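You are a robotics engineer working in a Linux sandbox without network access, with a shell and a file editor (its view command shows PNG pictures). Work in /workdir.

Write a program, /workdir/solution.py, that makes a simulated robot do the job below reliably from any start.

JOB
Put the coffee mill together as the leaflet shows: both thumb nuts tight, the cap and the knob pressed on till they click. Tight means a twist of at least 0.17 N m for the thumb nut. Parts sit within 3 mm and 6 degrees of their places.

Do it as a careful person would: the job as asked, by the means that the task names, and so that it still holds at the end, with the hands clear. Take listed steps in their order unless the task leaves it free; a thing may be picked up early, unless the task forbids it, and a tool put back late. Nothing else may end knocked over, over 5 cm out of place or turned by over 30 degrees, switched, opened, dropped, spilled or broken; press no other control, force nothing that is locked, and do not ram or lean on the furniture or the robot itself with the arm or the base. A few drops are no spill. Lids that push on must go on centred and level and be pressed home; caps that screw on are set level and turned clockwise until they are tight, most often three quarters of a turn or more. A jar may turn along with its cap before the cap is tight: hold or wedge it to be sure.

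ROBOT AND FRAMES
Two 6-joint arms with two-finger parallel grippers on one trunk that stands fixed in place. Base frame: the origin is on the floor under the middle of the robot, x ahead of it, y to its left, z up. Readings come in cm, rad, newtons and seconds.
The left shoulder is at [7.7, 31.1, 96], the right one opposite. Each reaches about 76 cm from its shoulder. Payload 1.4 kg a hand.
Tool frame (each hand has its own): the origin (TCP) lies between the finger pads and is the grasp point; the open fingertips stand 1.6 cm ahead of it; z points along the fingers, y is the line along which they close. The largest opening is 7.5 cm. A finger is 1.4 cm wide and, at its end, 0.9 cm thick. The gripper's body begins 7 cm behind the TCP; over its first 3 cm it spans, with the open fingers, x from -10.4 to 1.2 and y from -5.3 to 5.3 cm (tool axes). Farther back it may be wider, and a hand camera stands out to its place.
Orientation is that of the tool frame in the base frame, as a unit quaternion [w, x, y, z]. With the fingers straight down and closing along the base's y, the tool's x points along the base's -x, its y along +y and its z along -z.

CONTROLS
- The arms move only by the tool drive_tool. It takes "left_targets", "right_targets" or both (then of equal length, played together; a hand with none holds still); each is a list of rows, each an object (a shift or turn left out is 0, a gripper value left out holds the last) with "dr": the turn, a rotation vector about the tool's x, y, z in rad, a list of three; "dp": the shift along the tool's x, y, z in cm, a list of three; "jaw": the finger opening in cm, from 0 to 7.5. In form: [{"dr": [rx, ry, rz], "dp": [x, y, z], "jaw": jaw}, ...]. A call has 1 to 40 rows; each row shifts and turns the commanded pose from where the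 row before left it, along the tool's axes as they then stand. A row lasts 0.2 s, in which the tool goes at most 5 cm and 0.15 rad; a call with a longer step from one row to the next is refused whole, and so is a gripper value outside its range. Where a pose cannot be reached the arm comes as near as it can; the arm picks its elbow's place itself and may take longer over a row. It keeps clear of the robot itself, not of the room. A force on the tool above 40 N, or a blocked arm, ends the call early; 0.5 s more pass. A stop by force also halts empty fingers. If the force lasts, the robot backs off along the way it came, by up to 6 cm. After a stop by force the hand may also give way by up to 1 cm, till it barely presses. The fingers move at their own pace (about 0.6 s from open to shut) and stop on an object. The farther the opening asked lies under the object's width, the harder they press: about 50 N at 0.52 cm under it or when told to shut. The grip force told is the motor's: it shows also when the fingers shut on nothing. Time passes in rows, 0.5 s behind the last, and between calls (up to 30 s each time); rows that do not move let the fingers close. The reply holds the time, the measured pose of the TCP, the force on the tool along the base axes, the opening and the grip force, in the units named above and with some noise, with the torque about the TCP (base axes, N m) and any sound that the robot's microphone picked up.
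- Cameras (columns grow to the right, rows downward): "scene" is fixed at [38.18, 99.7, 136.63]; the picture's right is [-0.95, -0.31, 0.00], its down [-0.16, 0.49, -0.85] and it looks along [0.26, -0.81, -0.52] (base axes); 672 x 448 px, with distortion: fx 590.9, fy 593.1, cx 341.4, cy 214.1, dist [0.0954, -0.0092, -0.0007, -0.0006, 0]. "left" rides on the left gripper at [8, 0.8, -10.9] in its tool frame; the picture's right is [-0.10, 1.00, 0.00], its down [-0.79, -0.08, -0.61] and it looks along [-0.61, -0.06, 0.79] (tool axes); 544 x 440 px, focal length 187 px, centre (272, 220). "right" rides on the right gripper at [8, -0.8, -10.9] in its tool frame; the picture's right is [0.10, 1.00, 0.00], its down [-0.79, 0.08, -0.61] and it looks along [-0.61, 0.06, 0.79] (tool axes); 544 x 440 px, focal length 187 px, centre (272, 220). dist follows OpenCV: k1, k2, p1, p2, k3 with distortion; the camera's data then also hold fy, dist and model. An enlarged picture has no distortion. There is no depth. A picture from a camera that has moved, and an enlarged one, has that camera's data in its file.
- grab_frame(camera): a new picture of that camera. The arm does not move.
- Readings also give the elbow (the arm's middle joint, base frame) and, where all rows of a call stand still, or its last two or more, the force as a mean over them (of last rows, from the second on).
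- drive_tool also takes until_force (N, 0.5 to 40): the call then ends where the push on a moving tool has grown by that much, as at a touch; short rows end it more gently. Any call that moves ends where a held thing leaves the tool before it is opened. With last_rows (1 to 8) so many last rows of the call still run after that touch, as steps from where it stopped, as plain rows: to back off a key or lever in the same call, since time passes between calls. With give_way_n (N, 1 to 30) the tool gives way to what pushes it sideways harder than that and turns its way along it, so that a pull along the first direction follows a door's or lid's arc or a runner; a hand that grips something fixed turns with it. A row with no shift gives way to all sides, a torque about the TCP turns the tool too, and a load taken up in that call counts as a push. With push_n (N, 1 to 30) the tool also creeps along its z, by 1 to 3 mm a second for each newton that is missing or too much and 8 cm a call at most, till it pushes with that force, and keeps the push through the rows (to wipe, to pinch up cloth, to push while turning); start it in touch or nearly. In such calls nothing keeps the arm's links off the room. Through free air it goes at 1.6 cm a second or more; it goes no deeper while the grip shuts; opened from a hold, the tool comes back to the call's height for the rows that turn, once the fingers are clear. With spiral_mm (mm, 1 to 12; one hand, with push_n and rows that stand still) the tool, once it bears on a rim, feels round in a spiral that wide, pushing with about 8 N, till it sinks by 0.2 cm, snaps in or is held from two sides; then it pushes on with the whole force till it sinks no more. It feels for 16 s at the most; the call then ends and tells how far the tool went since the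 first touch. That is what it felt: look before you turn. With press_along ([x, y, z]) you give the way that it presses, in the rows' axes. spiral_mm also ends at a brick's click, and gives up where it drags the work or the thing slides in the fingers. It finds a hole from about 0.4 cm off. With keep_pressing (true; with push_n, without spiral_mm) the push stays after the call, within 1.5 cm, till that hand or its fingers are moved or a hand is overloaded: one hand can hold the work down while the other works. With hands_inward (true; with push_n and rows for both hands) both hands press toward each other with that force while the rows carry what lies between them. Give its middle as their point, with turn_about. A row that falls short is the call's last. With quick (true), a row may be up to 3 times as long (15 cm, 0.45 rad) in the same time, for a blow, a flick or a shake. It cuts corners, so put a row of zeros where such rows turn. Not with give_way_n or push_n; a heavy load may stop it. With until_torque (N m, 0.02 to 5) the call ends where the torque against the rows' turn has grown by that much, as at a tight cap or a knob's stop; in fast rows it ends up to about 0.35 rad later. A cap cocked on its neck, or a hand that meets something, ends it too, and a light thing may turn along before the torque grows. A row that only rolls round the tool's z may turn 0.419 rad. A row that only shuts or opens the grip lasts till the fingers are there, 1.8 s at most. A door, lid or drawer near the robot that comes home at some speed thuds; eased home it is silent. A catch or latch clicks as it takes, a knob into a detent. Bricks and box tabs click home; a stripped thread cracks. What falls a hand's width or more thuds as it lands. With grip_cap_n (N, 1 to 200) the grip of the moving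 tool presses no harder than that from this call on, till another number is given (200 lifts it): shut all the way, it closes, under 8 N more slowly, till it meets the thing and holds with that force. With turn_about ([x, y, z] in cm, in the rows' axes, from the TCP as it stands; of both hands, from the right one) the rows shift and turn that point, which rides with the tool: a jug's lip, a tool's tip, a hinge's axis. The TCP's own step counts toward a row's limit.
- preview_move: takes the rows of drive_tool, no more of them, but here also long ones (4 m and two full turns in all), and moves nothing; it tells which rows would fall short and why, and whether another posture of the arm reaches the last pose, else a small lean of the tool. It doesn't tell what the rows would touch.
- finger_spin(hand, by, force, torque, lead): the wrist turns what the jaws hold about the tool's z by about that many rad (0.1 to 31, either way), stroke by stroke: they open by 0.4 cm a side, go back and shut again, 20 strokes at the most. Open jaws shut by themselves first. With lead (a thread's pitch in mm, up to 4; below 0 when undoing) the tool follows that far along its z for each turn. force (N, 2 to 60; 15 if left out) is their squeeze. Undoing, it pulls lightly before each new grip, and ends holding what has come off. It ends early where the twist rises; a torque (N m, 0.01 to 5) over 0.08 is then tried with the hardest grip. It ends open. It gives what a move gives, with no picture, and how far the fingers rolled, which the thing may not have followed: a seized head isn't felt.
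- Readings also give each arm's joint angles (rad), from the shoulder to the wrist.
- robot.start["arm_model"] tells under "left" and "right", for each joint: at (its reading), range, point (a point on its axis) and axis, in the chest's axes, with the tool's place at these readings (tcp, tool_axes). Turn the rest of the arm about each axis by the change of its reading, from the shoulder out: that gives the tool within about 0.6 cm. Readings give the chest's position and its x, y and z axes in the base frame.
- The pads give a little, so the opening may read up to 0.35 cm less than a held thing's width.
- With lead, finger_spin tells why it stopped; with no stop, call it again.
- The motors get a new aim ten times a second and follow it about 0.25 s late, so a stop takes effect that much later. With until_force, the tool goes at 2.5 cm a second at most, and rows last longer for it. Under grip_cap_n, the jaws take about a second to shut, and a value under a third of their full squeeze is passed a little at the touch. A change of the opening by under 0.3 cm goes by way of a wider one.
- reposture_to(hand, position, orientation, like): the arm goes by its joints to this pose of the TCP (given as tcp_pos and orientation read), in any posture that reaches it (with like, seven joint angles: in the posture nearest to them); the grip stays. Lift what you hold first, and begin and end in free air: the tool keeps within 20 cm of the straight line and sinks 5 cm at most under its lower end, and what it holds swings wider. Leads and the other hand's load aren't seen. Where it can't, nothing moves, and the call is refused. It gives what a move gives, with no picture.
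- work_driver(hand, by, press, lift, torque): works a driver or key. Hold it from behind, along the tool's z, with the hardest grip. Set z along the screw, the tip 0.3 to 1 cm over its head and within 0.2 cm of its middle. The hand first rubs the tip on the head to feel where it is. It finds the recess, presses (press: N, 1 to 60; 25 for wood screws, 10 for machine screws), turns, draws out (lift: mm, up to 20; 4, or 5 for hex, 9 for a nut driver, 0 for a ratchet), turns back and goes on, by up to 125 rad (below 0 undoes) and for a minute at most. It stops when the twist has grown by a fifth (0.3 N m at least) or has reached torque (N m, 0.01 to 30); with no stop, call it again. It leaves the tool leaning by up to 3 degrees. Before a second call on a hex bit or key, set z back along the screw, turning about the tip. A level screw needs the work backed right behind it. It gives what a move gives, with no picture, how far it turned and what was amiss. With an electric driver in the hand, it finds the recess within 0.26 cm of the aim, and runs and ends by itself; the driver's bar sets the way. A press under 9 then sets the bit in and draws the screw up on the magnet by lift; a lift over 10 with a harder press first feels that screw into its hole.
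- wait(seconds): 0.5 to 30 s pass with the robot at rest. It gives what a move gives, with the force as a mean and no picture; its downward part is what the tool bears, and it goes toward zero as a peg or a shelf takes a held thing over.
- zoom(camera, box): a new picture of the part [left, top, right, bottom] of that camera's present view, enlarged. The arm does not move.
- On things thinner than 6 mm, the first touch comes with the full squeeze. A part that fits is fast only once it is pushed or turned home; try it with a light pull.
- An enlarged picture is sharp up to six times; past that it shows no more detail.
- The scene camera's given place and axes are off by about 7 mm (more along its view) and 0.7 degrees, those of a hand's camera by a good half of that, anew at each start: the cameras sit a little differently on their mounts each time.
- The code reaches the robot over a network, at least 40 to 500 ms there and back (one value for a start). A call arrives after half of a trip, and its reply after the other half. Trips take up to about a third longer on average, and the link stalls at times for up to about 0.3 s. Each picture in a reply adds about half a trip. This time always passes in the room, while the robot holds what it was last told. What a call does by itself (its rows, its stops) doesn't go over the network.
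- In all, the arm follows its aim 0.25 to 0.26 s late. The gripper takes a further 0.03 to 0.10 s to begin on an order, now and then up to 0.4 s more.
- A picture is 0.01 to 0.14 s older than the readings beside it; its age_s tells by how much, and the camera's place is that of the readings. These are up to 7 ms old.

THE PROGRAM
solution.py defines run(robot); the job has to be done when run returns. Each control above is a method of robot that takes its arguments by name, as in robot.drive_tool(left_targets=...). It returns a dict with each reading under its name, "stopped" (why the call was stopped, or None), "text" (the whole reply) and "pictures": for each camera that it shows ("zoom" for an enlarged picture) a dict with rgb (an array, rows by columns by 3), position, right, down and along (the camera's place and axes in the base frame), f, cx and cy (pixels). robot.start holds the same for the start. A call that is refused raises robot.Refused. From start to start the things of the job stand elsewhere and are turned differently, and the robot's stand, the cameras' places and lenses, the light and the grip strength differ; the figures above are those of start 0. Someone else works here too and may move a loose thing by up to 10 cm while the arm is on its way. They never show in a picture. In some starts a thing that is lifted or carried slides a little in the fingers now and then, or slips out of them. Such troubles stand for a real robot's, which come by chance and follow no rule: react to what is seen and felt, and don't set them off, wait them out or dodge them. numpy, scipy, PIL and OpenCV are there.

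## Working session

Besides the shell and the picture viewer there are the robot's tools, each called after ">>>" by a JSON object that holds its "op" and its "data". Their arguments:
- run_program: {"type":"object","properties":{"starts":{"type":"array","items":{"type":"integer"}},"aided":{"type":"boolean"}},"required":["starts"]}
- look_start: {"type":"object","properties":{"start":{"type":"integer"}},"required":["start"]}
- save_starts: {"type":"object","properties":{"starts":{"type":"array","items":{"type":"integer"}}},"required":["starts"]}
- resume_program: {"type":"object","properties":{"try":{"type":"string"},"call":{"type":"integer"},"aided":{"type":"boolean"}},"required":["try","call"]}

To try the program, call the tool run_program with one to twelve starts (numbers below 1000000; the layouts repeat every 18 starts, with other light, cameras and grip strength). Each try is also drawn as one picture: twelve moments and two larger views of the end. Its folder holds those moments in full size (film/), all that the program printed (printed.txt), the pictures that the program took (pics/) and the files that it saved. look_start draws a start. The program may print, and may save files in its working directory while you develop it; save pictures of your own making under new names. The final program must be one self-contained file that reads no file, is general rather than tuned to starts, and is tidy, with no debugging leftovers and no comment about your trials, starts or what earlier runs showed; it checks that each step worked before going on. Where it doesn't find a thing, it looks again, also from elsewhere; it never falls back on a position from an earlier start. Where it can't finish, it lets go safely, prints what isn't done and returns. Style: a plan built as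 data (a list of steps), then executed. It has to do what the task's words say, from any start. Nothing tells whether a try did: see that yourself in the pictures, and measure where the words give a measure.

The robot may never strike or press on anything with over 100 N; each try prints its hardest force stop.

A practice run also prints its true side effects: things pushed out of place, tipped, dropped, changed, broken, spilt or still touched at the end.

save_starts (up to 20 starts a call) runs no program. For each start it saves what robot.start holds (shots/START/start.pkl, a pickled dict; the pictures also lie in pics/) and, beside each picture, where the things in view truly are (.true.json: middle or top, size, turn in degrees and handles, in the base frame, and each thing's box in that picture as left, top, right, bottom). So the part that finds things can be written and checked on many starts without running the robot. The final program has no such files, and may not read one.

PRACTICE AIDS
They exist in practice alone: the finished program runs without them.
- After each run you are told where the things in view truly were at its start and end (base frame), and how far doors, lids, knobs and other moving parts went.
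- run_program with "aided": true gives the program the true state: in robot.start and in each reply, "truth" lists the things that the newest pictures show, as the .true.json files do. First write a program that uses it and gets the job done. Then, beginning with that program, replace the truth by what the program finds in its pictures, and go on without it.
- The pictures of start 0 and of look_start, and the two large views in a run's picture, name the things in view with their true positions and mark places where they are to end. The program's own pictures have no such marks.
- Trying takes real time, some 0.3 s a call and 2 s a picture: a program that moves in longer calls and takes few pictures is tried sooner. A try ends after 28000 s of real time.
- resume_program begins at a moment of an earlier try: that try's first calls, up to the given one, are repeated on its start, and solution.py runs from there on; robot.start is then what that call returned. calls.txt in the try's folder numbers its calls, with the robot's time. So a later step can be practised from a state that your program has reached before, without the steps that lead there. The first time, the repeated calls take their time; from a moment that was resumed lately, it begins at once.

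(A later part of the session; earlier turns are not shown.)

```bash
cd /workdir; cat src/d_arm.py
```

```text
# ---------------------------------------------------------------- the arms

JOINTS = [0, 1, 3, 4, 5, 6]
TRAIL = np.array([0.28, 0.82, 0.61, 0.55, 0.38, 0.38]) * DEG   # by friction, each joint stays this far behind its aim
SCATTER = np.array([0.08, 0.2, 0.2, 0.2, 0.15, 0.15]) * DEG     # and comes to rest about this far off
STIFFNESS = np.array([80.0, 80.0, 80.0, 10.0, 10.0, 10.0])      # N m per rad
ELBOW_STRAIGHT, ELBOW_STEADY = 0.24, 0.95   # an arm that is stretched farther than the second angle sways


class Trouble(Exception):
    """A step did not go as planned."""


class Slipped(Trouble):
    """What the fingers held has left them."""


class Caught(Exception):
    """A hand does not come free, so that any further move would drag things along."""


FAULTS = Trouble, ArithmeticError, LookupError, StopIteration, ValueError


def gap_between(T, target, point=None):
    """The shift of a point riding on T and the turn, both in base axes, that bring T to the target."""
    point = T[:3, 3] if point is None else point
    return np.r_[apply(target @ inv(T), point) - point, rotvec(target[:3, :3] @ T[:3, :3].T)]


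def blend(a, b, share):
    gap = share * gap_between(a, b)
    return pose(a[:3, 3] + gap[:3], rot(gap[3:]) @ a[:3, :3])


def eased(count):
    """Shares of a way, one for each row, that start and end slowly."""
    shares = np.arange(1, count + 1) / count
    return shares - 0.6 * np.sin(2 * math.pi * shares) / (2 * math.pi)


def size_of(gap, lever=20.0):
    return max(norm(gap[:3]), lever * norm(gap[3:]))


def camera_pose(view):
    return pose(view["position"], Rotation.from_matrix(np.c_[view["right"], view["down"], view["along"]]).as_matrix())


def joint_change(J, gap):
    """The small change of the joint angles that closes a gap at the tool."""
    weights = np.array([1, 1, 1, 20, 20, 20.0])
    J = weights[:, None] * J
    return np.linalg.solve(J.T @ J + 0.2 * np.eye(6), J.T @ (weights * gap))


class Linkage:
    """The arm's kinematics as its motors tell them."""

    def __init__(self, model, chest):
        self.zero = np.array(model["at"])[JOINTS]
        self.limits = np.array(model["range"])[JOINTS].T
        self.limits[0, 2] = ELBOW_STRAIGHT + 0.15
        self.pivots = np.array(model["point"])[JOINTS] + chest
        self.axes = np.array([unit(model["axis"][k]) for k in JOINTS])
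        self.tool = pose(np.add(model["tcp"], chest), Rotation.from_matrix(np.transpose(model["tool_axes"])).as_matrix())

    def unfold(self, q):
        """The tool's pose, and the pivots and axes of the joints."""
        T, pivots, axes = np.eye(4), [], []
        for pivot, axis, angle in zip(self.pivots, self.axes, q - self.zero):
            pivots.append(T[:3, :3] @ pivot + T[:3, 3])
            axes.append(T[:3, :3] @ axis)
            R = rot(axis * angle)
            T = T @ pose(pivot - R @ pivot, R)
        return T @ self.tool, np.array(pivots), np.array(axes)

    def forward(self, q):
        """The tool's pose, and its Jacobian about the TCP in base axes."""
        T, pivots, axes = self.unfold(q)
        return T, np.c_[np.cross(axes, T[:3, 3] - pivots), axes].T

    def skeleton(self, q):
        """Points along the middle of the forearm, the hand and its camera."""
        T, pivots, _ = self.unfold(q)
        hand = apply(T, [(-4.4, 0, z) for z in (-24, -19, -14, -9)] + [(-1, 0, -3), (1, 0, -11), (6, 0, -12)])
        return np.vstack([np.linspace(pivots[2], pivots[3], 7), hand])

    def ease(self, q):
        """The least angle that a joint has left before its limit."""
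        return float(min((q - self.limits[0]).min(), (self.limits[1] - q).min()))


class Calibration:
    """Learns from pictures how the tool's true pose differs from the one that the motors tell.

    A Kalman filter over the arm's footing, its joints' offsets and play, the tool's seat, and a local rest that fades.
    """

    PIVOT = np.array([45.0, 0.0, 85.0])
    LOCAL = np.r_[[0.12] * 3, [0.17 * DEG] * 3]

    def __init__(self, linkage):
        self.linkage = linkage
        self.state = np.zeros(30)
        self.covariance = np.diag(np.r_[2, 2, 1, np.array([0.7, 1.2, 3, 0.5, 1, 1.5, 2.3, 1.5, 2.8]) * DEG,
                                        np.array([0.05, 0.15, 0.1, 0.1, 0.05, 0.05]) * DEG,
                                        [0.25] * 3, [0.4 * DEG] * 3, self.LOCAL] ** 2)

    def predict(self, q, slack=0.0):
        footing, offsets, play, seat, local = self.state.reshape(5, 6)
        T, J = self.linkage.forward(q + offsets + play * slack)
        T = shifted(turned(T @ from_twist(seat), footing[3:], self.PIVOT), footing[:3] + local[:3])
        return turned(T, local[3:], T[:3, 3]), J

    def features(self, q, slack):
        """How the tool's pose, along its own axes, depends on the state."""
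        T, J = self.predict(q, slack)
        footing, back = np.eye(6), np.kron(np.eye(2), T[:3, :3].T)
        footing[:3, 3:] = np.cross(np.eye(3), T[:3, 3] - self.PIVOT).T
        return np.hstack([back @ footing, back @ J, back @ (J * slack), np.eye(6), back])

    def doubt(self, q, slack):
        F = self.features(q, slack)
        return F @ self.covariance @ F.T + np.linalg.inv(spread(0.02, 0.04))

    def fade(self, distance):
        keep = np.r_[np.ones(24), np.full(6, math.exp(-distance / 25))]
        self.state *= keep
        self.covariance = self.covariance * np.outer(keep, keep) + np.diag((1 - keep ** 2) * np.r_[np.zeros(24), self.LOCAL] ** 2)

    def learn(self, q, slack, seen, covariance):
        doubt = self.doubt(q, slack)
        gain = self.covariance @ self.features(q, slack).T @ np.linalg.inv(doubt)
        self.covariance = self.covariance - gain @ (doubt - covariance) @ gain.T
        for _ in range(2):
            self.state += gain @ to_twist(inv(self.predict(q, slack)[0]) @ seen)


class Arm:
    """One arm with its hand and camera. All poses that it takes and tells are true ones, not those of the motors."""

    def __init__(self, robot, side):
        self.robot, self.side, self.other, self.held = robot, side, None, None
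        start = robot.start
        self.linkage = Linkage(start["arm_model"][side], np.array(start["chest position"]))
        self.calibration = Calibration(self.linkage)
        self.base = self.linkage.pivots[0]
        self.tool = Body(side + " tool")
        self.fingers = Body(side + " fingers", parent=self.tool)
        self.palm = Body(side + " palm", PALM, parent=self.tool)
        self.q = self.aim = np.array(start[side + "_joint angles"])[JOINTS]
        self.sag, self.trail, self.jaw = np.zeros(6), TRAIL.copy(), None
        self.run = math.inf     # the length of the shifts that the motors have summed up since they were told a pose outright
        self.take(start)
        self.aim = self.q.copy()
        view = start["pictures"][side]
        self.mount = inv(self.linkage.forward(self.q)[0]) @ camera_pose(view)
        self.camera = Body(side + " camera", None, self.mount, self.tool)
        self.lens = Picture(view, self.camera)

    def take(self, reply):
        q = np.array(reply[self.side + "_joint angles"])[JOINTS]
        T, J = self.linkage.forward(q)
        q = q + J[:3].T @ np.linalg.solve(J[:3] @ J[:3].T + 200 * np.eye(3), reply[self.side + "_tcp_pos"] - T[:3, 3])
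        self.calibration.fade(size_of(J @ (q - self.q)))
        self.note(q)
        self.force = np.array(reply[self.side + "_wrist_force"])
        self.torque = np.array(reply[self.side + "_ft_torque"])
        jaw = float(np.clip(reply[self.side + "_grip_width"], 0, OPEN))
        if self.jaw is None or abs(jaw - self.jaw) > 0.06:
            self.jaw, self.fingers.shape = jaw, hand_shape(jaw)

    def note(self, q):
        self.q = q
        self.tool.T = self.calibration.predict(q, self.slack)[0]

    @property
    def T(self):
        return self.tool.T

    @property
    def lag(self):
        """How far the joints are behind their aims, beyond what the load explains."""
        return self.aim - self.q - self.give(self.q)

    @property
    def slack(self):
        return np.clip(self.lag / self.trail, -1, 1)

    @property
    def strained(self):
        """Whether some joint is farther behind its aim than friction explains."""
        return bool((np.abs(self.lag) > self.trail + np.array([0.6, 1.0, 1.1, 1.4, 1.0, 1.0]) * DEG).any())

    def azimuth(self, point):
        return math.atan2(point[1] - self.base[1], point[0] - self.base[0])

    def gap_to_other(self, q, other_q=None):
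        """Roughly the room between this arm at these joint angles and the other one."""
        theirs = self.other.linkage.skeleton(self.other.q if other_q is None else other_q)
        return float(np.linalg.norm(self.linkage.skeleton(q)[:, None] - theirs, axis=2).min()) - 10

    def prior(self):
        return self.calibration.predict(self.q, self.slack)[0], np.linalg.inv(self.calibration.doubt(self.q, self.slack))

    def learn(self, fit):
        self.calibration.learn(self.q, self.slack, self.T, np.linalg.inv(fit.information(self.tool)))
        self.note(self.q)

    def joints_for(self, target, q=None):
        """The joint angles that put the tool at the target, or None."""
        q = np.array([-self.azimuth(target[:3, 3]), 0.6, 1.3, 0.7, 1.57, 0]) if q is None else q
        last = np.inf
        for _ in range(30):
            T, J = self.calibration.predict(q)
            gap = gap_between(T, target)
            size = math.hypot(norm(gap[:3]), 20 * norm(gap[3:]))
            if size < 0.005:
                return q
            if size > 0.995 * last:
                break
            last, change = size, joint_change(J, gap)
            q = np.clip(q + change * min(1, 0.5 / np.abs(change).max()), *self.linkage.limits)
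        return None

    def jacobian(self, point=None):
        J = self.calibration.predict(self.q)[1]
        if point is not None:
            J[:3] += np.cross(J[3:].T, point - self.T[:3, 3]).T
        return J

    def play(self, aims, jaw=None, jaw_first=False, **options):
        """Gives the motors these joint aims, one a row, and the fingers an opening: meanwhile, or first."""
        rows = [{"dp": [0, 0, 0]}] if jaw_first or not aims else []
        before, here = self.aim, self.linkage.forward(self.aim)[0]
        for aim in aims:
            there, first = self.linkage.forward(aim)[0], here
            length = size_of(gap_between(here, there), 33)
            stretch = abs(aim[2] - self.aim[2]) * (aim[2] < ELBOW_STEADY)
            count, self.run = int(max(length / 4.8, stretch / 0.07)) + 1, self.run + length + 0.5
            for k in range(count):
                step = blend(first, there, (k + 1) / count)
                twist = to_twist(inv(here) @ step)
                rows.append({"dp": twist[:3].tolist(), "dr": twist[3:].tolist()})
                here = step
            self.aim = aim
        if jaw is not None:
            rows[0]["jaw"] = float(np.clip(jaw, 0, OPEN))
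        for first in range(0, len(rows), 40):
            try:
                reply = self.robot.drive_tool(**{self.side + "_targets": rows[first:first + 40]}, **options)
            except self.robot.Refused as refusal:
                self.aim = before
                raise Trouble(f"a move of the {self.side} arm was refused: {refusal}") from refusal
            self.take(reply)
            self.other.take(reply)
            if self.held and re.search(r"heard:.*(snap|click)", reply["text"]):
                self.held.clicked = True
            stop = reply["stopped"] or next((line for line in reply["text"].splitlines() if "out of reach" in line), "")
            if stop:
                self.aim, self.run = self.q.copy(), math.inf
            if "left the tool" in stop or (self.held and self.jaw < 0.35 * self.held.width):
                raise Slipped(f"the part slipped out of the {self.side} hand")
            if stop:
                raise Trouble(f"the {self.side} arm stopped: {stop}")
        return reply

    def resync(self):
        """In free air, tells the motors outright to stay where they are, since a long sum of shifts drifts from its aim."""
        aim = self.q + self.give(self.q)
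        if self.run > 90 and self.linkage.ease(aim) > 0.1:
            T = self.linkage.forward(aim)[0]
            with contextlib.suppress(self.robot.Refused):
                reply = self.robot.reposture_to(hand=self.side, position=T[:3, 3].tolist(), like=np.insert(aim, 2, 0).tolist(),
                                                orientation=np.roll(Rotation.from_matrix(T[:3, :3]).as_quat(), 1).tolist())
                self.aim, self.run = aim, 0.0
                self.take(reply)

    def follow(self, poses, jaw=None, free=True, push=(0, 0, 0), **options):
        """Passes through the poses, aiming ahead of each joint by what holds it back.

        free: it touches nothing, so that its lag tells its friction; push: a force (N, base axes) that it is to exert.
        """
        lead = self.slack
        if free:
            self.resync()
        aims, q, mark, way = [], self.q, self.q, np.zeros(6)
        for target in poses:
            q = self.joints_for(target, q)
            if q is None:
                raise Trouble(f"the {self.side} arm does not reach that far")
            moved = np.abs(q - mark) > 0.6 * SCATTER
            way, mark = np.where(moved, np.sign(q - mark), way), np.where(moved, q, mark)
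            aims.append(q + self.give(q, push) + np.where(way, way, lead) * self.trail)
        reply = self.play(aims, jaw, **options)
        if free:
            surprise = np.clip(np.abs(way) * self.lag - way * self.trail, -2 * SCATTER, 2 * SCATTER)
            self.sag += 0.07 * surprise
            self.trail = np.clip(self.trail + 0.05 * way * surprise, 0.6 * TRAIL, 1.6 * TRAIL)
        return reply

    def give(self, q, push=(0, 0, 0)):
        """How far the soft joints give way when the fingertips bear their load and exert a force."""
        force = np.add(push, UP * (self.held.kind.weight if self.held else 0.0))
        if not force.any():
            return self.sag
        T, J = self.calibration.predict(q)
        return self.sag + J.T @ np.r_[force, np.cross(T[:3, :3] @ (0, 0, 1.0), force)] / 100 / STIFFNESS

    def twist(self, point):
        """The torque (N m) on the tool about the vertical through a point."""
        return float(self.torque[2] + np.cross(self.T[:3, 3] - point, self.force)[2] / 100)

    def relax(self):
        """Stops pushing."""
        self.play([self.q + self.give(self.q)])

    def move(self, *waypoints, step=3.0, jaw=None, free=True):
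        """Straight from waypoint to waypoint, by about a step (cm) a row, easing in and out."""
        poses = []
        for a, b in zip((self.T,) + waypoints, waypoints):
            poses += [blend(a, b, share) for share in eased(int(1.3 * size_of(gap_between(a, b)) / step) + 1)]
        return self.follow(poses, jaw, free)

    def settle(self, target, side, ahead, turn, point, way=UP, tries=8):
        """Nudges the fewest joints till a point on the tool is at its target; tells how many tolerances it is still off.

        It may stay off by side across the way and by ahead along it (cm), and by a turn (degrees).
        """
        riding, weights = apply(inv(self.T), point), np.eye(6) / (turn * DEG)
        weights[:3, :3] = np.eye(3) / side + np.outer(way, way) * (1 / ahead - 1 / side)
        for attempt in range(tries + 1):
            point = apply(self.T, riding)
            gap = weights @ gap_between(self.T, target, point)
            miss = max(norm(gap[:3] - way * (gap[:3] @ way)), abs(gap[:3] @ way), norm(gap[3:]))
            if miss < 1 or attempt == tries or (attempt and self.strained):
                return miss
            J = weights @ self.jacobian(point)
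            noise, options = ((J * SCATTER) ** 2).sum(0), []
            for chosen in np.array(list(itertools.product((False, True), repeat=6))[1:]):
                change = np.zeros(6)
                change[chosen] = np.linalg.solve(J[:, chosen].T @ J[:, chosen] + np.eye(chosen.sum()) * 100, J[:, chosen].T @ gap)
                options.append((norm(gap - J @ change) ** 2 + 0.5 * noise[chosen].sum() + 0.03 * chosen.sum(), change))
            self.nudge(min(options, key=lambda option: option[0])[1])

    def nudge(self, change):
        """Moves some joints by small angles and leaves the others stuck where they are."""
        way = np.sign(change)
        lead = way * np.clip(way * self.lag, 0.85 * self.trail, self.trail + 3 * SCATTER)
        idle = np.clip(self.lag, -0.75 * self.trail, 0.75 * self.trail)
        return self.play([self.q + self.give(self.q) + np.where(way, change + lead, idle)])

    def brace(self, target):
        """Takes up the joints' friction in the directions toward a target, so that they will all start together."""
        q = self.joints_for(target, self.q)
        if q is not None:
            way = np.sign(q - self.q) * (np.abs(q - self.q) > 0.6 * SCATTER)
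            self.play([np.where(way, self.q + self.give(self.q) + 0.75 * way * self.trail, self.aim)])

    def dip(self, target, point, way, gap=0.65, depth=0.4):
        """Lowers a point on the tool through its target by the shoulder alone, which keeps it exactly on one arc.

        Tells whether it could be lined up for that.
        """
        riding = apply(inv(self.T), point)
        rate = self.jacobian(point)[:, 1]
        per_cm, mark = 1 / (rate[:3] @ way), apply(target, riding)
        above = shifted(turned(target, -gap * per_cm * rate[3:], mark), -gap * per_cm * rate[:3])
        if self.settle(above, 0.06, 0.3, 1.2, point, unit(per_cm * rate[:3])) > 4:
            return False
        self.nudge(np.eye(6)[1] * per_cm * max(0.1, depth + (mark - apply(self.T, riding)) @ way))
        return True

    def open(self, width=OPEN):
        self.play([], width)

    def shut(self, force):
        self.play([], 0, grip_cap_n=force)
        return self.jaw

    def shoot(self, point, radius):
        if point is None:
            return self.robot.grab_frame(camera=self.side)["pictures"][self.side]
        local, size = apply(inv(self.camera.world), point), self.lens.size
        half = size / 2 * np.clip(2 * self.lens.f * radius / max(local[2], 1.0) / size[1], 1 / 6, 1)
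        middle = np.clip(self.lens.pixels(local), half, size - half)
        return self.robot.zoom(camera=self.side, box=np.r_[middle - half, middle + half].tolist())["pictures"]["zoom"]

    def picture(self, point=None, radius=0.0):
        """The camera's whole view, or an enlargement of what lies within a radius of a point, once the arm is at rest."""
        for _ in range(5):
            view = self.shoot(point, radius)
            T, J = self.linkage.forward(self.q)
            creep = gap_between(T, camera_pose(view) @ inv(self.mount))
            self.note(self.q + joint_change(J, creep))
            if size_of(creep) < 0.14:
                break
            self.robot.wait(seconds=0.5)
        return Picture(view, self.camera)
```

```bash
cd /workdir; cat src/g_room.py src/h_scout.py
```

```text
# ---------------------------------------------------------------- keeping clear of things

LIFT = 2.5 * UP


@functools.lru_cache(maxsize=None)
def hand_points(jaw):
    """Points on the outside of a hand, the closer together the nearer to its fingertips."""
    fingers = hand_shape(jaw, FINGER_BULK)
    fine, coarse = fingers.skin(0.5), fingers.skin(1.0)
    return np.vstack([fine[fine[:, 2] > -2], coarse[coarse[:, 2] <= -2], HAND_BULK.skin(1.3)])


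def backed(tool, distance):
    return tool @ pose((0, 0, -distance))


def poised(tool):
    """Where a hand waits before it reaches for a part."""
    return shifted(backed(tool, 4.5), 1.5 * UP)


def between(a, b, spacing):
    count = int(size_of(gap_between(a, b)) / spacing) + 1
    return [blend(a, b, (k + 1) / count) for k in range(count)]


def shortest_path(nodes, linked):
    """The poses that lead from the first node to the second one in few and short legs, or None."""
    length = np.array([[size_of(gap_between(a, b)) for b in nodes] for a in nodes])
    heap, reached = [(0.0, 0.0, [0])], set()
    while heap:
        _, cost, path = heapq.heappop(heap)
        last = path[-1]
        if last in reached or (len(path) > 1 and not linked(nodes[path[-2]], nodes[last])):
            continue
        if last == 1:
            return [nodes[k] for k in path[1:]]
        reached.add(last)
        for k in set(range(len(nodes))) - reached:
            total = cost + length[last, k] + 4
            heapq.heappush(heap, (total + length[k, 1] + 4 * (k != 1), total, path + [k]))
    return None


@dataclass
class Grasp:
    """A way to take a part from one pose to another."""

    arm: Arm
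    score: float
    jaw: float          # the opening with which the fingers come
    hold: np.ndarray    # the tool in the part's frame
    source: np.ndarray  # the part's poses, of all that look the same
    goal: np.ndarray


class Planner(Bench):
    """Chooses grasps and ways for the hands."""

    berth = 8.0     # the room that the arms keep between them

    def obstacles(self, *skipped):
        walls = [Body("tray", TRAY_WALLS, tray.T) for tray in self.trays] + [Body("robot", ROBOT_BODY)]
        return [body for body in self.solids + walls if body not in skipped]

    @staticmethod
    def room(points, poses, obstacles):
        """For the table and each obstacle, and for each pose, how far the points stay from it, up to 3 cm."""
        cloud = np.stack([apply(T, points) for T in poses])
        low, high = cloud.min(1), cloud.max(1)
        room = np.full((len(obstacles) + 1, len(poses)), 3.0)
        room[-1] = np.minimum(low[:, 2] - TABLE, 3)
        for row, body in zip(room, obstacles):
            corners = apply(body.world, list(itertools.product(*zip(body.shape.low, body.shape.high))))
            near, far, back = corners.min(0) - 3, corners.max(0) + 3, inv(body.world)
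            for k in np.flatnonzero((high > near).all(1) & (low < far).all(1)):
                close = cloud[k][((cloud[k] > near) & (cloud[k] < far)).all(1)]
                row[k] = body.shape.distance(apply(back, close)).min(initial=3.0)
        return room

    def comfort(self, arm, poses, jaw, obstacles, picky=False):
        """How well the arm can work at all of these tool poses; -inf if it cannot.

        picky: it must also keep its elbow bent and, at the first pose, stay on its side of the mill and see its fingertips.
        """
        aside = wrap(heading_of(poses[0]) - arm.azimuth(poses[0][:3, 3]))
        if abs(aside) > 85 * DEG or abs(poses[0][2, 1]) > 0.2 or poses[0][2, 2] > 0.05:
            return -math.inf
        q, ease = None, 0.45
        for T in poses:
            q = arm.joints_for(T, q)
            if q is None or (picky and q[2] < ELBOW_STEADY - 0.15):
                return -math.inf
            ease = min(ease, arm.linkage.ease(q))
        eye, *tips = apply(poses[0], [arm.camera.T[:3, 3], (0, jaw / 2, 1), (0, -jaw / 2, 1)])
        across = apply(inv(self.mill.T), poses[0][:3, 3])[0] * np.sign(arm.base[1])
        if picky and (across > 3 or len(in_sight(eye, np.array(tips), obstacles)) < 2):
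            return -math.inf
        room = self.room(hand_points(round(jaw, 1)), poses, obstacles).min(1)
        if room.min() < -0.08 or ease < 0.08:
            return -math.inf
        return 3 * ease - 0.4 * aside ** 2 - (np.maximum(1.2 - room, 0) ** 2).sum() - 15 * max(0.12 - room.min(), 0)

    def ways_to_hold(self, part, T, lift, spare=SNUG, picky=False, among=None):
        """The ways of holding a part that is at T and comes or goes by lift, as grasps that leave it where it is."""
        kind, obstacles, twins, ways = part.kind, self.obstacles(part), part.kind.twins(T), {}
        for arm, (number, hold) in itertools.product(self.arms, enumerate(kind.holds(part.toppled))):
            if among is not None and (arm, number) not in among:
                continue
            jaw = min(kind.width_in(hold, part.toppled) + spare, OPEN)
            comforts = [self.comfort(arm, [tool, shifted(tool, lift), poised(tool)], jaw, obstacles, picky)
                        for tool in np.array(twins) @ hold]
            if max(comforts) > -math.inf:
                twin, tilt = twins[np.argmax(comforts)], math.pi - lean_of(hold)
                ways[arm, number] = Grasp(arm, max(comforts) - 1.5 * (tilt - 33 * DEG) ** 2, jaw, hold, twin, twin)
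        return ways

    def ways_to_lift(self, part, T, among=None):
        roomy = {} if part.toppled else self.ways_to_hold(part, T, LIFT, WIDE, among=among)
        return roomy or self.ways_to_hold(part, T, LIFT, among=among)

    def stroke(self, arm, place, hold, jaw, obstacles):
        """The widest range of headings, from high to low, through which a hand can swing round a place."""
        middle = arm.azimuth(place)
        best, run, q = [], [], None
        for heading in middle + np.arange(88, -89, -2) * DEG:
            tool = pose(place, heading) @ hold
            q = arm.joints_for(tool, q)
            steady = q is not None and arm.linkage.ease(q) > 0.15 and q[2] > ELBOW_STEADY
            fits = steady and self.room(hand_points(jaw), [tool], obstacles).min() > 0.22
            run = run + [heading] if fits else []
            best = max(best, run, key=len)
        return (best[0], best[-1]) if best else (middle, middle)

    @staticmethod
    def best_grasp(sources, goals):
        """The best of the ways to hold a part that suit both its source and its goal, or None."""
        grasps = [Grasp(way.arm, way.score + goals[key].score, way.jaw, way.hold, way.source, goals[key].goal)
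                  for key, way in sources.items() if key in goals]
        return max(grasps, key=lambda grasp: grasp.score, default=None)

    def free_spots(self, part, arms):
        """Places on the trays with room for the part and a hand, those first that are near to all of the arms."""
        spots = np.vstack([apply(tray.T, level_grid(UP * TRAY_FLOOR, 15, 1.5)) for tray in self.trays])
        room = np.min([body.shape.distance(apply(inv(body.world), spots)) - 2 for body in self.solids if body is not part], axis=0)
        inner = np.max([(TRAY.high - np.abs(apply(inv(tray.T), spots)))[:, :2].min(1) - 1.3 for tray in self.trays], axis=0)
        spots = spots[np.minimum(room, inner) > min(part.shape.high[:2]) + 0.5]
        far = np.max([np.linalg.norm((spots - arm.base)[:, :2], axis=1) for arm in arms], axis=0)
        chosen = []
        for spot in spots[np.argsort(far)]:
            if all(norm(spot - other) > 3.5 for other in chosen):
                chosen.append(spot)
        return chosen

    def route(self, arm, goal, jaw):
        """Waypoints that take the hand and its load to the goal, with more room the farther they are from both ends."""
        points, other = hand_points(round(jaw, 1)), arm.other
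        if arm.held:
            points = np.vstack([points, apply(arm.held.T, arm.held.kind.skin)])
        obstacles = self.obstacles(arm.held) + [other.fingers, Body("hand", HAND_BULK, other.T)]
        apart = min(arm.gap_to_other(arm.q) - 0.5, self.berth - 2)
        ends = [(T[:3, 3], self.room(points, [T], obstacles).min()) for T in (arm.T, goal)]

        def passable(poses, growth):
            places = np.array([T[:3, 3] for T in poses])
            wanted = np.min([room - 0.1 + growth * np.linalg.norm(places - end, axis=1) for end, room in ends], axis=0)
            if (self.room(points, poses, obstacles).min(0) < np.minimum(wanted, 1.3 + 4 * growth)).any():
                return False
            q = None
            return all((q := arm.joints_for(T, q)) is not None and arm.gap_to_other(q) > apart for T in poses[::-3])

        stops = [shifted(T, rise * UP + pull * unit((arm.base - T[:3, 3]) * [1, 1, 0]))
                 for T in (arm.T, goal) for rise in (0, 4, 9, 15, 22) for pull in (0, 7, 15) if rise or pull]
        stops += [backed(T, back) for T in (arm.T, goal) for back in (5, 10)]
        for growth in (0.3, 0.1, 0.0):
            nodes = [arm.T, goal] + [T for T in stops if passable([T], growth)]
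            path = shortest_path(nodes, lambda a, b: passable(between(a, b, 1.5), growth))
            if path:
                return path
        raise Trouble(f"the {arm.side} hand finds no free way")

    def make_way(self, arm, poses):
        """Rests the other hand if it is near where this one is to go."""
        joints = [arm.joints_for(T) for T in poses]
        if any(q is not None and arm.gap_to_other(q) < self.berth for q in joints):
            self.rest(arm.other)

    def travel(self, arm, goal, jaw=None):
        self.make_way(arm, between(arm.T, goal, 8))
        arm.move(*self.route(arm, goal, max(arm.jaw, jaw or 0)), jaw=jaw)

    @staticmethod
    def viewpoint(arm, middle, heading, distance, height, tilt):
        """The tool pose that has the camera at a level distance from a place and a height over the table."""
        eye = np.r_[middle[:2] - distance * np.array([math.cos(heading), math.sin(heading)]), TABLE + height]
        return finger_pose(arm.camera.T[:3, 3], eye, heading, tilt * DEG)

    def rest(self, arm):
        """Takes a hand out of the way, to its own side."""
        goal = tool_pose((30, 1.4 * arm.base[1], 100), 0, 20 * DEG)
        if size_of(gap_between(arm.T, goal)) > 4:
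            arm.move(*self.route(arm, goal, arm.jaw))

    def watch(self, arm, part, work=()):
        """Puts a hand where its camera has a side view of a part on the mill, or of where the other hand is to hold it."""
        other, middle = arm.other, self.mill.place
        busy = [q for T in (other.T, *work) if (q := other.joints_for(T)) is not None]
        tool = work[-1] if work else other.T
        points = apply(tool @ part.T if work else part.world, part.kind.skin)
        screens = [body for body in self.solids if body is not part] + [Body("hand", shape, tool) for shape in (other.fingers.shape, PALM)]
        views = []
        for aside, distance in itertools.product(range(-35, 36, 10), (35, 41, 47)):
            heading = arm.azimuth(middle) + aside * DEG
            view = self.viewpoint(arm, middle, heading, distance, 27, 40)
            seen = len(in_sight(apply(view, arm.camera.T[:3, 3]), points, screens))
            views.append((seen * (0.3 + abs(math.sin(heading - heading_of(tool)))) / distance, view))
        for _, view in sorted(views, key=lambda entry: -entry[0]):
            if self.comfort(arm, [view], OPEN, self.obstacles()) > -1 and \
                    all(arm.gap_to_other(arm.joints_for(view), q) > self.berth + 1 for q in busy):
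                if size_of(gap_between(arm.T, view)) > 4:
                    arm.move(*self.route(arm, view, OPEN), jaw=OPEN)
                    self.orient(arm)
                    self.focus_on_mill(arm)
                return
        self.rest(arm)


# ---------------------------------------------------------------- looking round

class Scout(Planner):
    """Takes the cameras to where they can find things."""

    asides = 0, 25, -25     # degrees; each search begins from another of these sides

    def get_bearings(self):
        """Finds the cameras on the hands, then the mill, a tray on each side of it and the parts on the trays."""
        for arm in self.arms:
            side = np.sign(arm.base[1])
            views = [tool_pose((x, side * y, 101), -side * heading * DEG, tilt * DEG)
                     for x, y, heading, tilt in ((36, 22, 15, 25), (32, 26, 30, 32), (33, 15, 0, 32), (38, 32, 45, 25))]
            self.try_views(arm, views, lambda: (self.place_camera(arm), self.find_mill(arm)))
        for arm in self.arms:
            middle = self.beside_mill(arm)
            views = [self.viewpoint(arm, middle, arm.azimuth(middle) + aside * DEG, distance, 32, 30)
                     for aside, distance in ((0, 30), (25, 32), (-25, 32), (0, 24))]
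            self.try_views(arm, views, lambda: self.find_tray(arm))
        self.look_round(lambda: not self.missing(), at_first=True)

    def try_views(self, arm, views, action):
        for attempt, view in enumerate(views, 1):
            try:
                self.travel(arm, view, OPEN)
                return action()
            except Trouble:
                if attempt == len(views):
                    raise

    def missing(self):
        return [kind for kind in KINDS.values() for _ in range(kind.count - sum(part.kind is kind for part in self.parts))]

    def look_over(self, arm, middle, aside, at_first):
        """Searches the bench round a place for the parts whose places are not known. At first they all stand upright."""
        view = self.viewpoint(arm, middle, arm.azimuth(middle) + aside * DEG, 28, 31, 30)
        if size_of(gap_between(arm.T, view)) > 6:
            self.travel(arm, view, OPEN)
        self.orient(arm)
        picture = arm.picture(middle + 3 * UP, 17)
        picture.camera = Body("camera", None, arm.camera.world)
        for kind in self.missing():
            self.find_part(arm, kind, (0,) if at_first else (0, *kind.leans), picture, middle, 17)

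    def look_round(self, done, at_first=False):
        """Looks over the trays from several sides, then over the table round them, till done tells that it is enough."""
        places = [(arm, tray.place, aside) for aside in self.asides for arm, tray in zip(self.arms, self.trays)]
        self.asides = self.asides[1:] + self.asides[:1]
        if not at_first:
            places += [(arm, self.mill.place + (ahead, math.copysign(out, arm.base[1]), 0), 0)
                       for ahead, out in ((-10, 8), (-8, 40), (10, 12)) for arm in self.arms]
        for place in places:
            if done():
                break
            with contextlib.suppress(Trouble):
                self.look_over(*place, at_first)

    def find(self, kind):
        """A loose part of the kind, looked for from more and more places if none is known."""
        def loose():
            return [part for part in self.parts if part.kind is kind and not part.seat]

        if not loose():
            self.look_round(loose)
        if not loose():
            raise Trouble(f"the {kind.name} is nowhere to be seen")
        return loose()[0]
```

```bash
cd /workdir; cat src/i_hands.py src/j_fit.py
```

```text
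# ---------------------------------------------------------------- handling parts

GRIP_FORCE = 40


def carrying(arm, T):
    """The tool pose that has the held part at T."""
    return T @ inv(arm.held.T)


class Handler(Scout):
    """Picks parts up, keeps track of them in the fingers and puts them down."""

    def reach_for(self, arm, part, hold, jaw):
        """Brings the open fingers round a part, looking at it once more on the way."""
        self.travel(arm, poised(part.T @ hold), OPEN if not part.seat else jaw)
        self.orient(arm)
        first, ray = part.T, unit(part.place - part.seen_from)
        for depth in (0, 0.9, -0.9, 1.8, -1.8):
            part.T = shifted(first, depth * ray)
            if self.examine(arm, part, 0.6) > (GOOD_MATCH - 0.05 if depth else 0.5):
                break
        else:
            part.T = first
            if not part.seat:
                self.parts.remove(part)
            raise Trouble(f"the {part.name} is not where it was")
        target = part.T @ hold
        arm.move(shifted(backed(target, 1.5), 0.5 * UP), jaw=jaw, step=2)
        arm.move(shifted(target, 0.1 * UP), step=0.7)
        arm.settle(target, 0.2, 0.13, 1.5, apply(arm.T, FINGER_CORNER))

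    def grip(self, part, grasp):
        arm, part.T, part.width = grasp.arm, grasp.source, part.kind.width_in(grasp.hold, part.toppled)
        self.reach_for(arm, part, grasp.hold, grasp.jaw)
        if not -0.6 < arm.shut(GRIP_FORCE) - part.width < 0.35:
            arm.open(grasp.jaw)
            self.withdraw(arm)
            raise Trouble(f"the fingers did not get hold of the {part.name}")
        part.attach(arm.tool)
        arm.held = part
        part.T = shifted(part.T, (0, -apply(part.T @ grasp.hold, FINGER_PAD)[1], 0))

    def pick(self, part, grasp):
        self.grip(part, grasp)
        grasp.arm.move(shifted(grasp.arm.T, LIFT), step=1.2)
        self.inspect(grasp.arm)

    @staticmethod
    def in_hand(part, slide):
        """What is known of a held part: the pads centre it and keep it parallel, but it may slide and swing between them."""
        about = part.T @ pose(part.kind.grip)
        to_tool = np.kron(np.eye(2), part.T[:3, :3])
        to_tool[:3, 3:] = np.cross(np.eye(3), about[:3, 3] - part.T[:3, 3]).T @ part.T[:3, :3]
        return part.T, to_tool.T @ spread([slide, 0.06, slide], [2, 10 * slide, 2]) @ to_tool

    def inspect(self, arm):
        """Finds from an enlarged picture how the part sits in the fingers, unless other things hide it."""
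        part, first = arm.held, arm.held.T
        if share_in_sight(arm.camera.place, part, [body for body in self.solids if body is not part]) < 0.6:
            return
        picture = arm.picture(apply(part.world, part.shape.middle), part.shape.reach + 0.8)
        down = unit(-arm.T[2, :3] * (1, 0, 1))
        ahead, grip = np.cross((0, 1, 0), down), apply(first, part.kind.grip)

        def attempt():
            moved = part.T is not first
            fit = Fit([(picture, part)], {part: self.in_hand(part, 0.25)}, self.screens, 0.35)
            return fit.match(part) - 0.03 * moved, fit

        slides = [0 * down, 0.45 * down, 0.9 * down, -0.5 * down, 0.6 * ahead, -0.6 * ahead]
        starts = [shifted(turned(first, (0, swing * DEG, 0), grip), slide) for slide in slides for swing in (0, 12, -12)]
        starts += [T for swing in (0, 6, -6) for T in part.kind.swung(turned(first, (0, swing * DEG, 0), grip))[1:]]
        best_of(part, [first] + starts[1:], attempt)

    def release(self, arm):
        part, arm.held = arm.held, None
        arm.relax()
        part.attach(None)
        arm.follow([arm.T], part.width + SNUG, free=False)
        self.withdraw(arm)

    @staticmethod
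    def withdraw(arm):
        """Draws the open fingers back, or out by another way if they are caught."""
        for way in (-arm.T[:3, 2], UP, arm.T[:3, 1], -arm.T[:3, 1], -arm.T[:3, 2]):
            first = arm.T
            arm.move(shifted(first, 1.5 * way), step=0.8, free=False)
            if gap_between(first, arm.T)[:3] @ way > 0.5 or not arm.strained:
                break
            arm.relax()
        else:
            raise Caught(f"the {arm.side} hand is caught")
        arm.move(shifted(backed(arm.T, 2.5), UP))
        arm.open()

    def put_down(self, arm, T):
        """Sets the held part down and looks at it; one that had toppled may end up any way round, and is searched for anew."""
        part = arm.held
        self.travel(arm, carrying(arm, shifted(T, LIFT)))
        self.orient(arm)
        self.inspect(arm)
        arm.move(carrying(arm, shifted(T, 0.4 * UP)), step=1)
        arm.settle(carrying(arm, shifted(T, 0.4 * UP)), 0.5, 0.3, 1.5, part.place)
        arm.follow([carrying(arm, shifted(T, 0.15 * UP)), carrying(arm, T)], free=False, push=-(1.5 + part.kind.weight) * UP)
        self.release(arm)
        if not part.toppled:
            part.T = pose(self.on_floor(part.place)[0], yaw_of(part.T))
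            self.orient(arm)
        if part.toppled or self.examine(arm, part, 0.5) < 0.5:
            self.parts.remove(part)

    def has_room(self, part, T):
        return self.room(part.kind.skin, [shifted(T, 0.2 * UP)], self.obstacles(part)).min() > 0.15

    def set_aside(self, arm):
        """Puts the held part down wherever there is room for it and for the hand."""
        part, obstacles = arm.held, self.obstacles(arm.held)
        stance = part.world[:3, :3] if part.toppled else np.eye(3)
        for spot in self.free_spots(part, self.arms):
            poses = [T for turn in yaws(0, 360, 15) if self.has_room(part, T := part.shape.resting(spot, turn @ stance))]
            comforts = [self.comfort(arm, [carrying(arm, shifted(T, rise)) for rise in (0.3 * UP, LIFT)],
                                     part.width + SNUG, obstacles) for T in poses]
            if max(comforts, default=-math.inf) > -2:
                return self.put_down(arm, poses[np.argmax(comforts)])
        raise Trouble(f"there is no room to put the {part.name} down")

    def relay(self, part, poses, goals=None):
        """Moves a part to the first of the poses that a hand can take it to, and another on to one of the goals; tells if it did."""
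        sources = self.ways_to_lift(part, part.T)
        for T in poses:
            grasp = self.has_room(part, T) and self.best_grasp(sources, self.ways_to_lift(part, T, sources))
            if grasp and (goals is None or self.ways_to_lift(part, T, goals)):
                self.pick(part, grasp)
                self.put_down(grasp.arm, grasp.goal)
                return True
        return False

    def stand_up(self, part):
        """Turns a toppled part as far upright as a hand can, near the robot, and lets it tip on to its foot."""
        places = [(spot, arm.azimuth(spot) + turn * DEG) for arm in self.arms for spot in self.free_spots(part, [arm])[:4]
                  for turn in (0, 180)]
        leans = np.unique((lean_of(part.T) / DEG - np.arange(5, 111 if part.kind.brim else 71, 5)).clip(0))
        poses = [part.shape.resting(spot, releaning(part.T, heading, lean * DEG)) for lean in leans for spot, heading in places]
        if not self.relay(part, poses + self.waystations(part)):
            self.parts.remove(part)
            raise Trouble(f"no hand can stand the {part.name} up")

    def waystations(self, part):
        """Poses on the trays for a part that one hand passes to the other, or takes anew from another side."""
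        if part.toppled:
            return [part.shape.resting(spot, releaning(part.T, arm.azimuth(spot) + turn * DEG, lean_of(part.T)))
                    for arm in self.arms for spot in self.free_spots(part, [arm])[:8] for turn in (0, 30, -30, 60, -60)]
        spots = self.free_spots(part, self.arms)[:12] if part.name != "spindle" else []
        return [pose(spot, yaw_of(part.T) + turn * DEG) for spot in spots for turn in (0, 35, -35, 70, -70)[:5 if part.kind.period > 90 else 1]]

    def fetch(self, kind, goal, way_out):
        """Gets a part into a hand that can also take it to a goal, first standing it up or moving it nearer if need be."""
        for _ in range(6):
            part = self.find(kind)
            if part.toppled and kind.name != "spindle":
                self.stand_up(part)
                continue
            sources = self.ways_to_lift(part, part.T)
            for picky in (True, False):
                goals = self.ways_to_hold(part, goal, way_out, SNUG, picky)
                if grasp := self.best_grasp(sources, goals):
                    self.pick(part, grasp)
                    return grasp.arm
                if goals and self.relay(part, self.waystations(part), goals):
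                    break
            else:
                self.parts.remove(part)
                break
        raise Trouble(f"no hand can take the {kind.name} to its place")


# ---------------------------------------------------------------- putting the mill together

@dataclass(frozen=True)
class Seat:
    """Where a part belongs. Distances are in cm along the way in, counted back from the seat."""

    part: str
    guide: str          # the thing in whose frame the position is given
    position: tuple
    clear: float        # from here on the part touches nothing
    mouth: float        # here the close fit begins
    loose: float = 0.0  # it slides as far as here, and has to be pushed, pressed or screwed on the rest of the way
    rock: float = 0.0   # degrees, by which it is turned to and fro where it catches
    way: tuple = (0, 0, -1)
    nose: tuple = (0, 0, 0)     # the point of the part that goes in first


class Fitter(Handler):
    """Takes parts to their seats."""

    def mounted(self, name):
        return next(body for body in self.solids if body.name == name)

    def guide(self, seat):
        return self.mounted(seat.guide)

    def part_in(self, seat):
        return next((part for part in self.parts if part.seat is seat), None)

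    def way(self, seat):
        return self.guide(seat).world[:3, :3] @ seat.way

    def at(self, seat, distance, like=None):
        """The part's pose at a distance from its seat; of those that look the same, the one turned most like a pose."""
        T = self.guide(seat).world @ pose(np.subtract(seat.position, np.multiply(distance, seat.way)))
        if like is None:
            return T
        turn, period = yaw_of(inv(T) @ like), KINDS[seat.part].period * DEG
        return T @ pose(turn=turn - wrap(turn, period) if period else turn)

    def distance(self, part, seat):
        return float((self.at(seat, 0)[:3, 3] - part.place) @ self.way(seat))

    def before(self, part, seat):
        """Whether a part is on the line into a seat, and not far from it."""
        distance = self.distance(part, seat)
        return distance < seat.clear + 3 and norm(part.place - self.at(seat, distance)[:3, 3]) < 2

    def measure(self, part, seat, pictures, starts, prior, width):
        """Fits a part, the thing that it goes on and both hands to pictures, from the best of several first poses."""
        guide = self.guide(seat)
        marks = [part, self.mill] + [body for body in self.parts
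                                     if body is not part and guide is not self.mill and guide in (body, body.parent)]
        priors = {hand.tool: hand.prior() for hand in self.arms}
        if guide is not self.mill:
            priors[guide] = guide.T, spread(0.05, [1, 1, 3])

        def attempt():
            fit = Fit(list(itertools.product(pictures, marks)), {**priors, part: prior()}, self.screens, width)
            return fit.match(part), fit

        match, fit = best_of(part, starts, attempt, list(priors))
        for hand in self.arms:
            hand.learn(fit)
        return match

    def sight(self, arm, seat):
        """Measures with both cameras where the held part is, and the thing that it goes on."""
        part = arm.held
        point = apply(part.world, seat.nose) + self.way(seat) * np.clip(self.distance(part, seat) - seat.mouth - 1, -1, 1)
        radius = max(3.2, 1.1 * part.shape.reach * (part.name != "spindle"))
        if part.name == "crank":
            point = apply(part.world, part.shape.middle)
        pictures = [arm.picture()] + [hand.picture(point, radius + 1.5 * (hand is not arm)) for hand in self.arms]
        if seat.guide == "crank":
            self.find_crank(pictures + [arm.other.picture(self.guide(seat).place, 10)])
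        if self.measure(part, seat, pictures, part.kind.swung(part.T), lambda: self.in_hand(part, 0.15), 0.45) < 0.3:
            raise Trouble(f"the {part.name} is not to be made out in the fingers")

    def find_crank(self, pictures):
        """Finds where the mounted crank points, since it turns at a light touch."""
        spindle, crank = self.mounted("spindle"), self.mounted("crank")

        def attempt():
            fit = Fit([(picture, crank) for picture in pictures], {spindle: (spindle.T, spread(0.05, [1, 1, 4]))}, self.screens, 0.5)
            return fit.match(crank), fit

        first, match = spindle.T, attempt()[0]
        turns = [first @ pose(turn=angle * DEG) for angle in range(0, 360, 6)]
        if match > 0.45 or best_of(spindle, turns, attempt)[0] < max(0.5, match + 0.15):
            spindle.T = first

    def straighten(self):
        """Takes the spindle to stand upright in its bearing, as it does when a hand leads it there."""
        spindle = self.mounted("spindle")
        spindle.T = pose(spindle.T[:3, 3] * UP, yaw_of(spindle.T))

    def present(self, arm, seat):
        """Carries the held part to just before the mouth of its seat."""
        part, obstacles, jaw = arm.held, self.obstacles(arm.held), arm.held.width + SNUG

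        def merits(twin):
            ends = [carrying(arm, self.at(seat, distance, twin)) for distance in (seat.loose, seat.clear + 2)]
            room = self.room(hand_points(round(jaw, 1)), ends, obstacles).min()
            return [self.comfort(arm, ends, jaw, obstacles, picky) for picky in (True, False)] + [self.comfort(arm, ends, jaw, []) + 15 * room]

        like = max(part.kind.twins(self.at(seat, 0)), key=merits)

        def tool(distance):
            return carrying(arm, self.at(seat, distance, like))

        def nose():
            return apply(part.world, seat.nose)

        self.make_way(arm, [tool(seat.loose)])
        self.travel(arm, tool(seat.clear + 2))
        self.watch(arm.other, part, [tool(seat.loose), tool(seat.mouth + 0.5)])
        with contextlib.suppress(Trouble):
            self.orient(arm)
        self.inspect(arm)
        self.sight(arm, seat)
        if size_of(gap_between(arm.T, tool(seat.clear + 2))) > 1.5:
            self.travel(arm, tool(seat.clear + 2))
        arm.settle(tool(seat.clear + 1.6), 0.2, 0.5, 1.5, nose(), self.way(seat))
        if seat.clear > seat.mouth:
            arm.move(tool(seat.mouth + 3), step=1.5)
            arm.settle(tool(seat.mouth + 2.5), 0.15, 0.5, 1.0, nose(), self.way(seat))
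        arm.move(tool(seat.mouth + 0.75), step=0.6)

    def insert(self, arm, seat):
        """Lines the held part up and slides it in. Where it catches, it draws back a little and lines it up anew."""
        part, like = arm.held, arm.held.world
        for attempt in range(7):
            self.sight(arm, seat)
            if part.seat and seat.guide == "spindle":
                self.straighten()
            way = self.way(seat)
            aside = 0.08 * (attempt > 1) * rot(way * 2.5 * attempt) @ self.mill.T[:3, 0]

            def tool(distance):
                return shifted(carrying(arm, self.at(seat, distance, like)), aside)

            if not part.seat and abs(way[2]) < 0.5:
                arm.settle(tool(seat.mouth + 0.4), 0.07, 0.25, 1.0, apply(part.world, seat.nose), way)
            elif not part.seat and not arm.dip(tool(seat.mouth), apply(part.world, seat.nose), way):
                arm.move(tool(seat.mouth + 1.5), tool(seat.mouth + 0.75), step=0.6)
                continue
            force, sweep = part.kind.weight * abs(way[2]) + 2.5, min(0.25 + 0.06 * attempt, 0.35 if seat.guide == "spindle" else 0.5)
            left = seat.loose + self.feed(arm, tool(seat.loose), way, force, sweep, seat.rock * DEG)
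            if left < seat.loose + 0.3 and not self.on_course(arm, seat):
                left = seat.mouth
            part.seat = seat if left < max(seat.mouth - 0.9, seat.loose + 0.3) else None
            if left < seat.loose + 0.3 or (attempt > 1 and left < seat.mouth - 1.5 and seat.guide == "spindle"):
                return
            arm.move(tool(left + 0.5 if part.seat else seat.mouth + 0.7), step=0.5, free=False)
        raise Trouble(f"the {part.name} does not go in")

    def on_course(self, arm, seat):
        """Whether the held part has gone in with the hand, and has neither slid up in the fingers nor passed beside its seat."""
        part, way = arm.held, self.way(seat)
        if seat.mouth - seat.loose < 1:
            self.inspect(arm)
        gap = gap_between(self.at(seat, seat.loose, part.world), part.world)
        return -0.55 < gap[:3] @ way < 0.7 and norm(np.cross(gap[3:], way)) < 12 * DEG

    @staticmethod
    def feed(arm, home, way, force, sweep=0.15, rock=0.0):
        """Moves the tool leg by leg to a pose and tells what is left of the way.

        Where it is held up, it pushes lightly and feels round in a spiral as wide as the sweep, turning to and fro.
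        """
        def left():
            return float((home[:3, 3] - arm.T[:3, 3]) @ way)

        arm.brace(shifted(arm.T, way))
        leg = 0.8
        while left() > 0.35:
            before = left()
            goal, leg = max(0.15, before - leg), 1.2
            arm.move(shifted(home, -goal * way), step=0.45, free=False)
            if left() > goal + 0.45 or left() > before - 0.1:
                before, across = left(), unit(np.cross(way, (1, 0.3, 0.2)))
                here, pivot = shifted(home, -before * way), (arm.held or arm.tool).place
                arm.follow([shifted(turned(here, rock * math.sin(4 * a) * way, pivot), sweep * math.sin(a) * rot(7 * a * way) @ across)
                            for a in np.linspace(0, math.pi, 30)], free=False, push=force * way)
                if left() > before - 0.25:
                    return left()
        arm.follow([shifted(home, -0.5 * left() * way)] * 2, free=False, push=force * way)
        return left()

    def locate(self, arm, part, seat, far):
        """Looks along the way into a seat, out to a distance, for a part that no hand holds; tells if it is there."""
        way, shape, like = self.way(seat), part.shape, part.world
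        middle = apply(self.at(seat, far / 2, like), shape.middle)
        self.orient(arm)
        pictures = [hand.picture(middle, shape.reach + far / 2 + 0.5) for hand in self.arms]
        distances = np.arange(0, far, 0.08)
        part.T = self.at(seat, far / 2, like)
        outlines = [outline for picture in pictures if len(outline := Outline(picture, part, self.screens)) > 10]
        scores = sum(len(outline) * outline.scores(np.outer(far / 2 - distances, way), 0.1) for outline in outlines)
        starts = [T for distance in {0.0, seat.loose, distances[np.argmax(scores)]} for T in part.kind.swung(self.at(seat, distance, like))]
        return self.measure(part, seat, [arm.picture()] + pictures, starts, lambda: (part.T, spread(0.15, 3)), 0.35) > 0.45

    def take_hold(self, part, seat):
        """Grips a part that is already on its way into its seat."""
        ways = self.ways_to_hold(part, part.T, self.way(seat) * (self.distance(part, seat) - seat.loose))
        grasp = self.best_grasp(ways, ways)
        if grasp is None:
            raise Trouble(f"no hand can get at the {part.name}")
        self.grip(part, grasp)
        return grasp.arm

    def bring(self, seat):
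        """Slides a part into a seat, from wherever it is, and tells the arm that holds it."""
        arm = next((arm for arm in self.arms if arm.held), None)
        if arm is None and self.part_in(seat):
            arm = self.take_hold(self.part_in(seat), seat)
        elif arm is None:
            arm = self.fetch(KINDS[seat.part], self.at(seat, seat.loose), -self.way(seat) * (seat.clear - seat.loose + 2))
        if not arm.held.seat:
            self.present(arm, seat)
        self.insert(arm, seat)
        return arm

    def within(self, part, seat, distance):
        return self.distance(part, seat) < 1.2 * distance + 0.33

    def confirm(self, arm, part, seat, distance):
        """Checks that a part which has been let go is within a distance of its seat, from elsewhere if need be."""
        first = part.world
        far = float(np.clip(self.distance(part, seat), seat.loose, seat.clear)) + 0.6
        for again, hand in enumerate((arm, arm, arm.other)):
            part.T = first
            if again:
                self.watch(hand, part)
            if self.locate(hand, part, seat, seat.clear if again == 2 else far):
                break
        else:
            self.parts.remove(part)
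            raise Trouble(f"the {part.name} is not to be seen in its place")
        part.seat = seat
        if not self.within(part, seat, distance):
            raise Trouble(f"the {part.name} is {self.distance(part, seat) - distance:.1f} cm short of its place")
```

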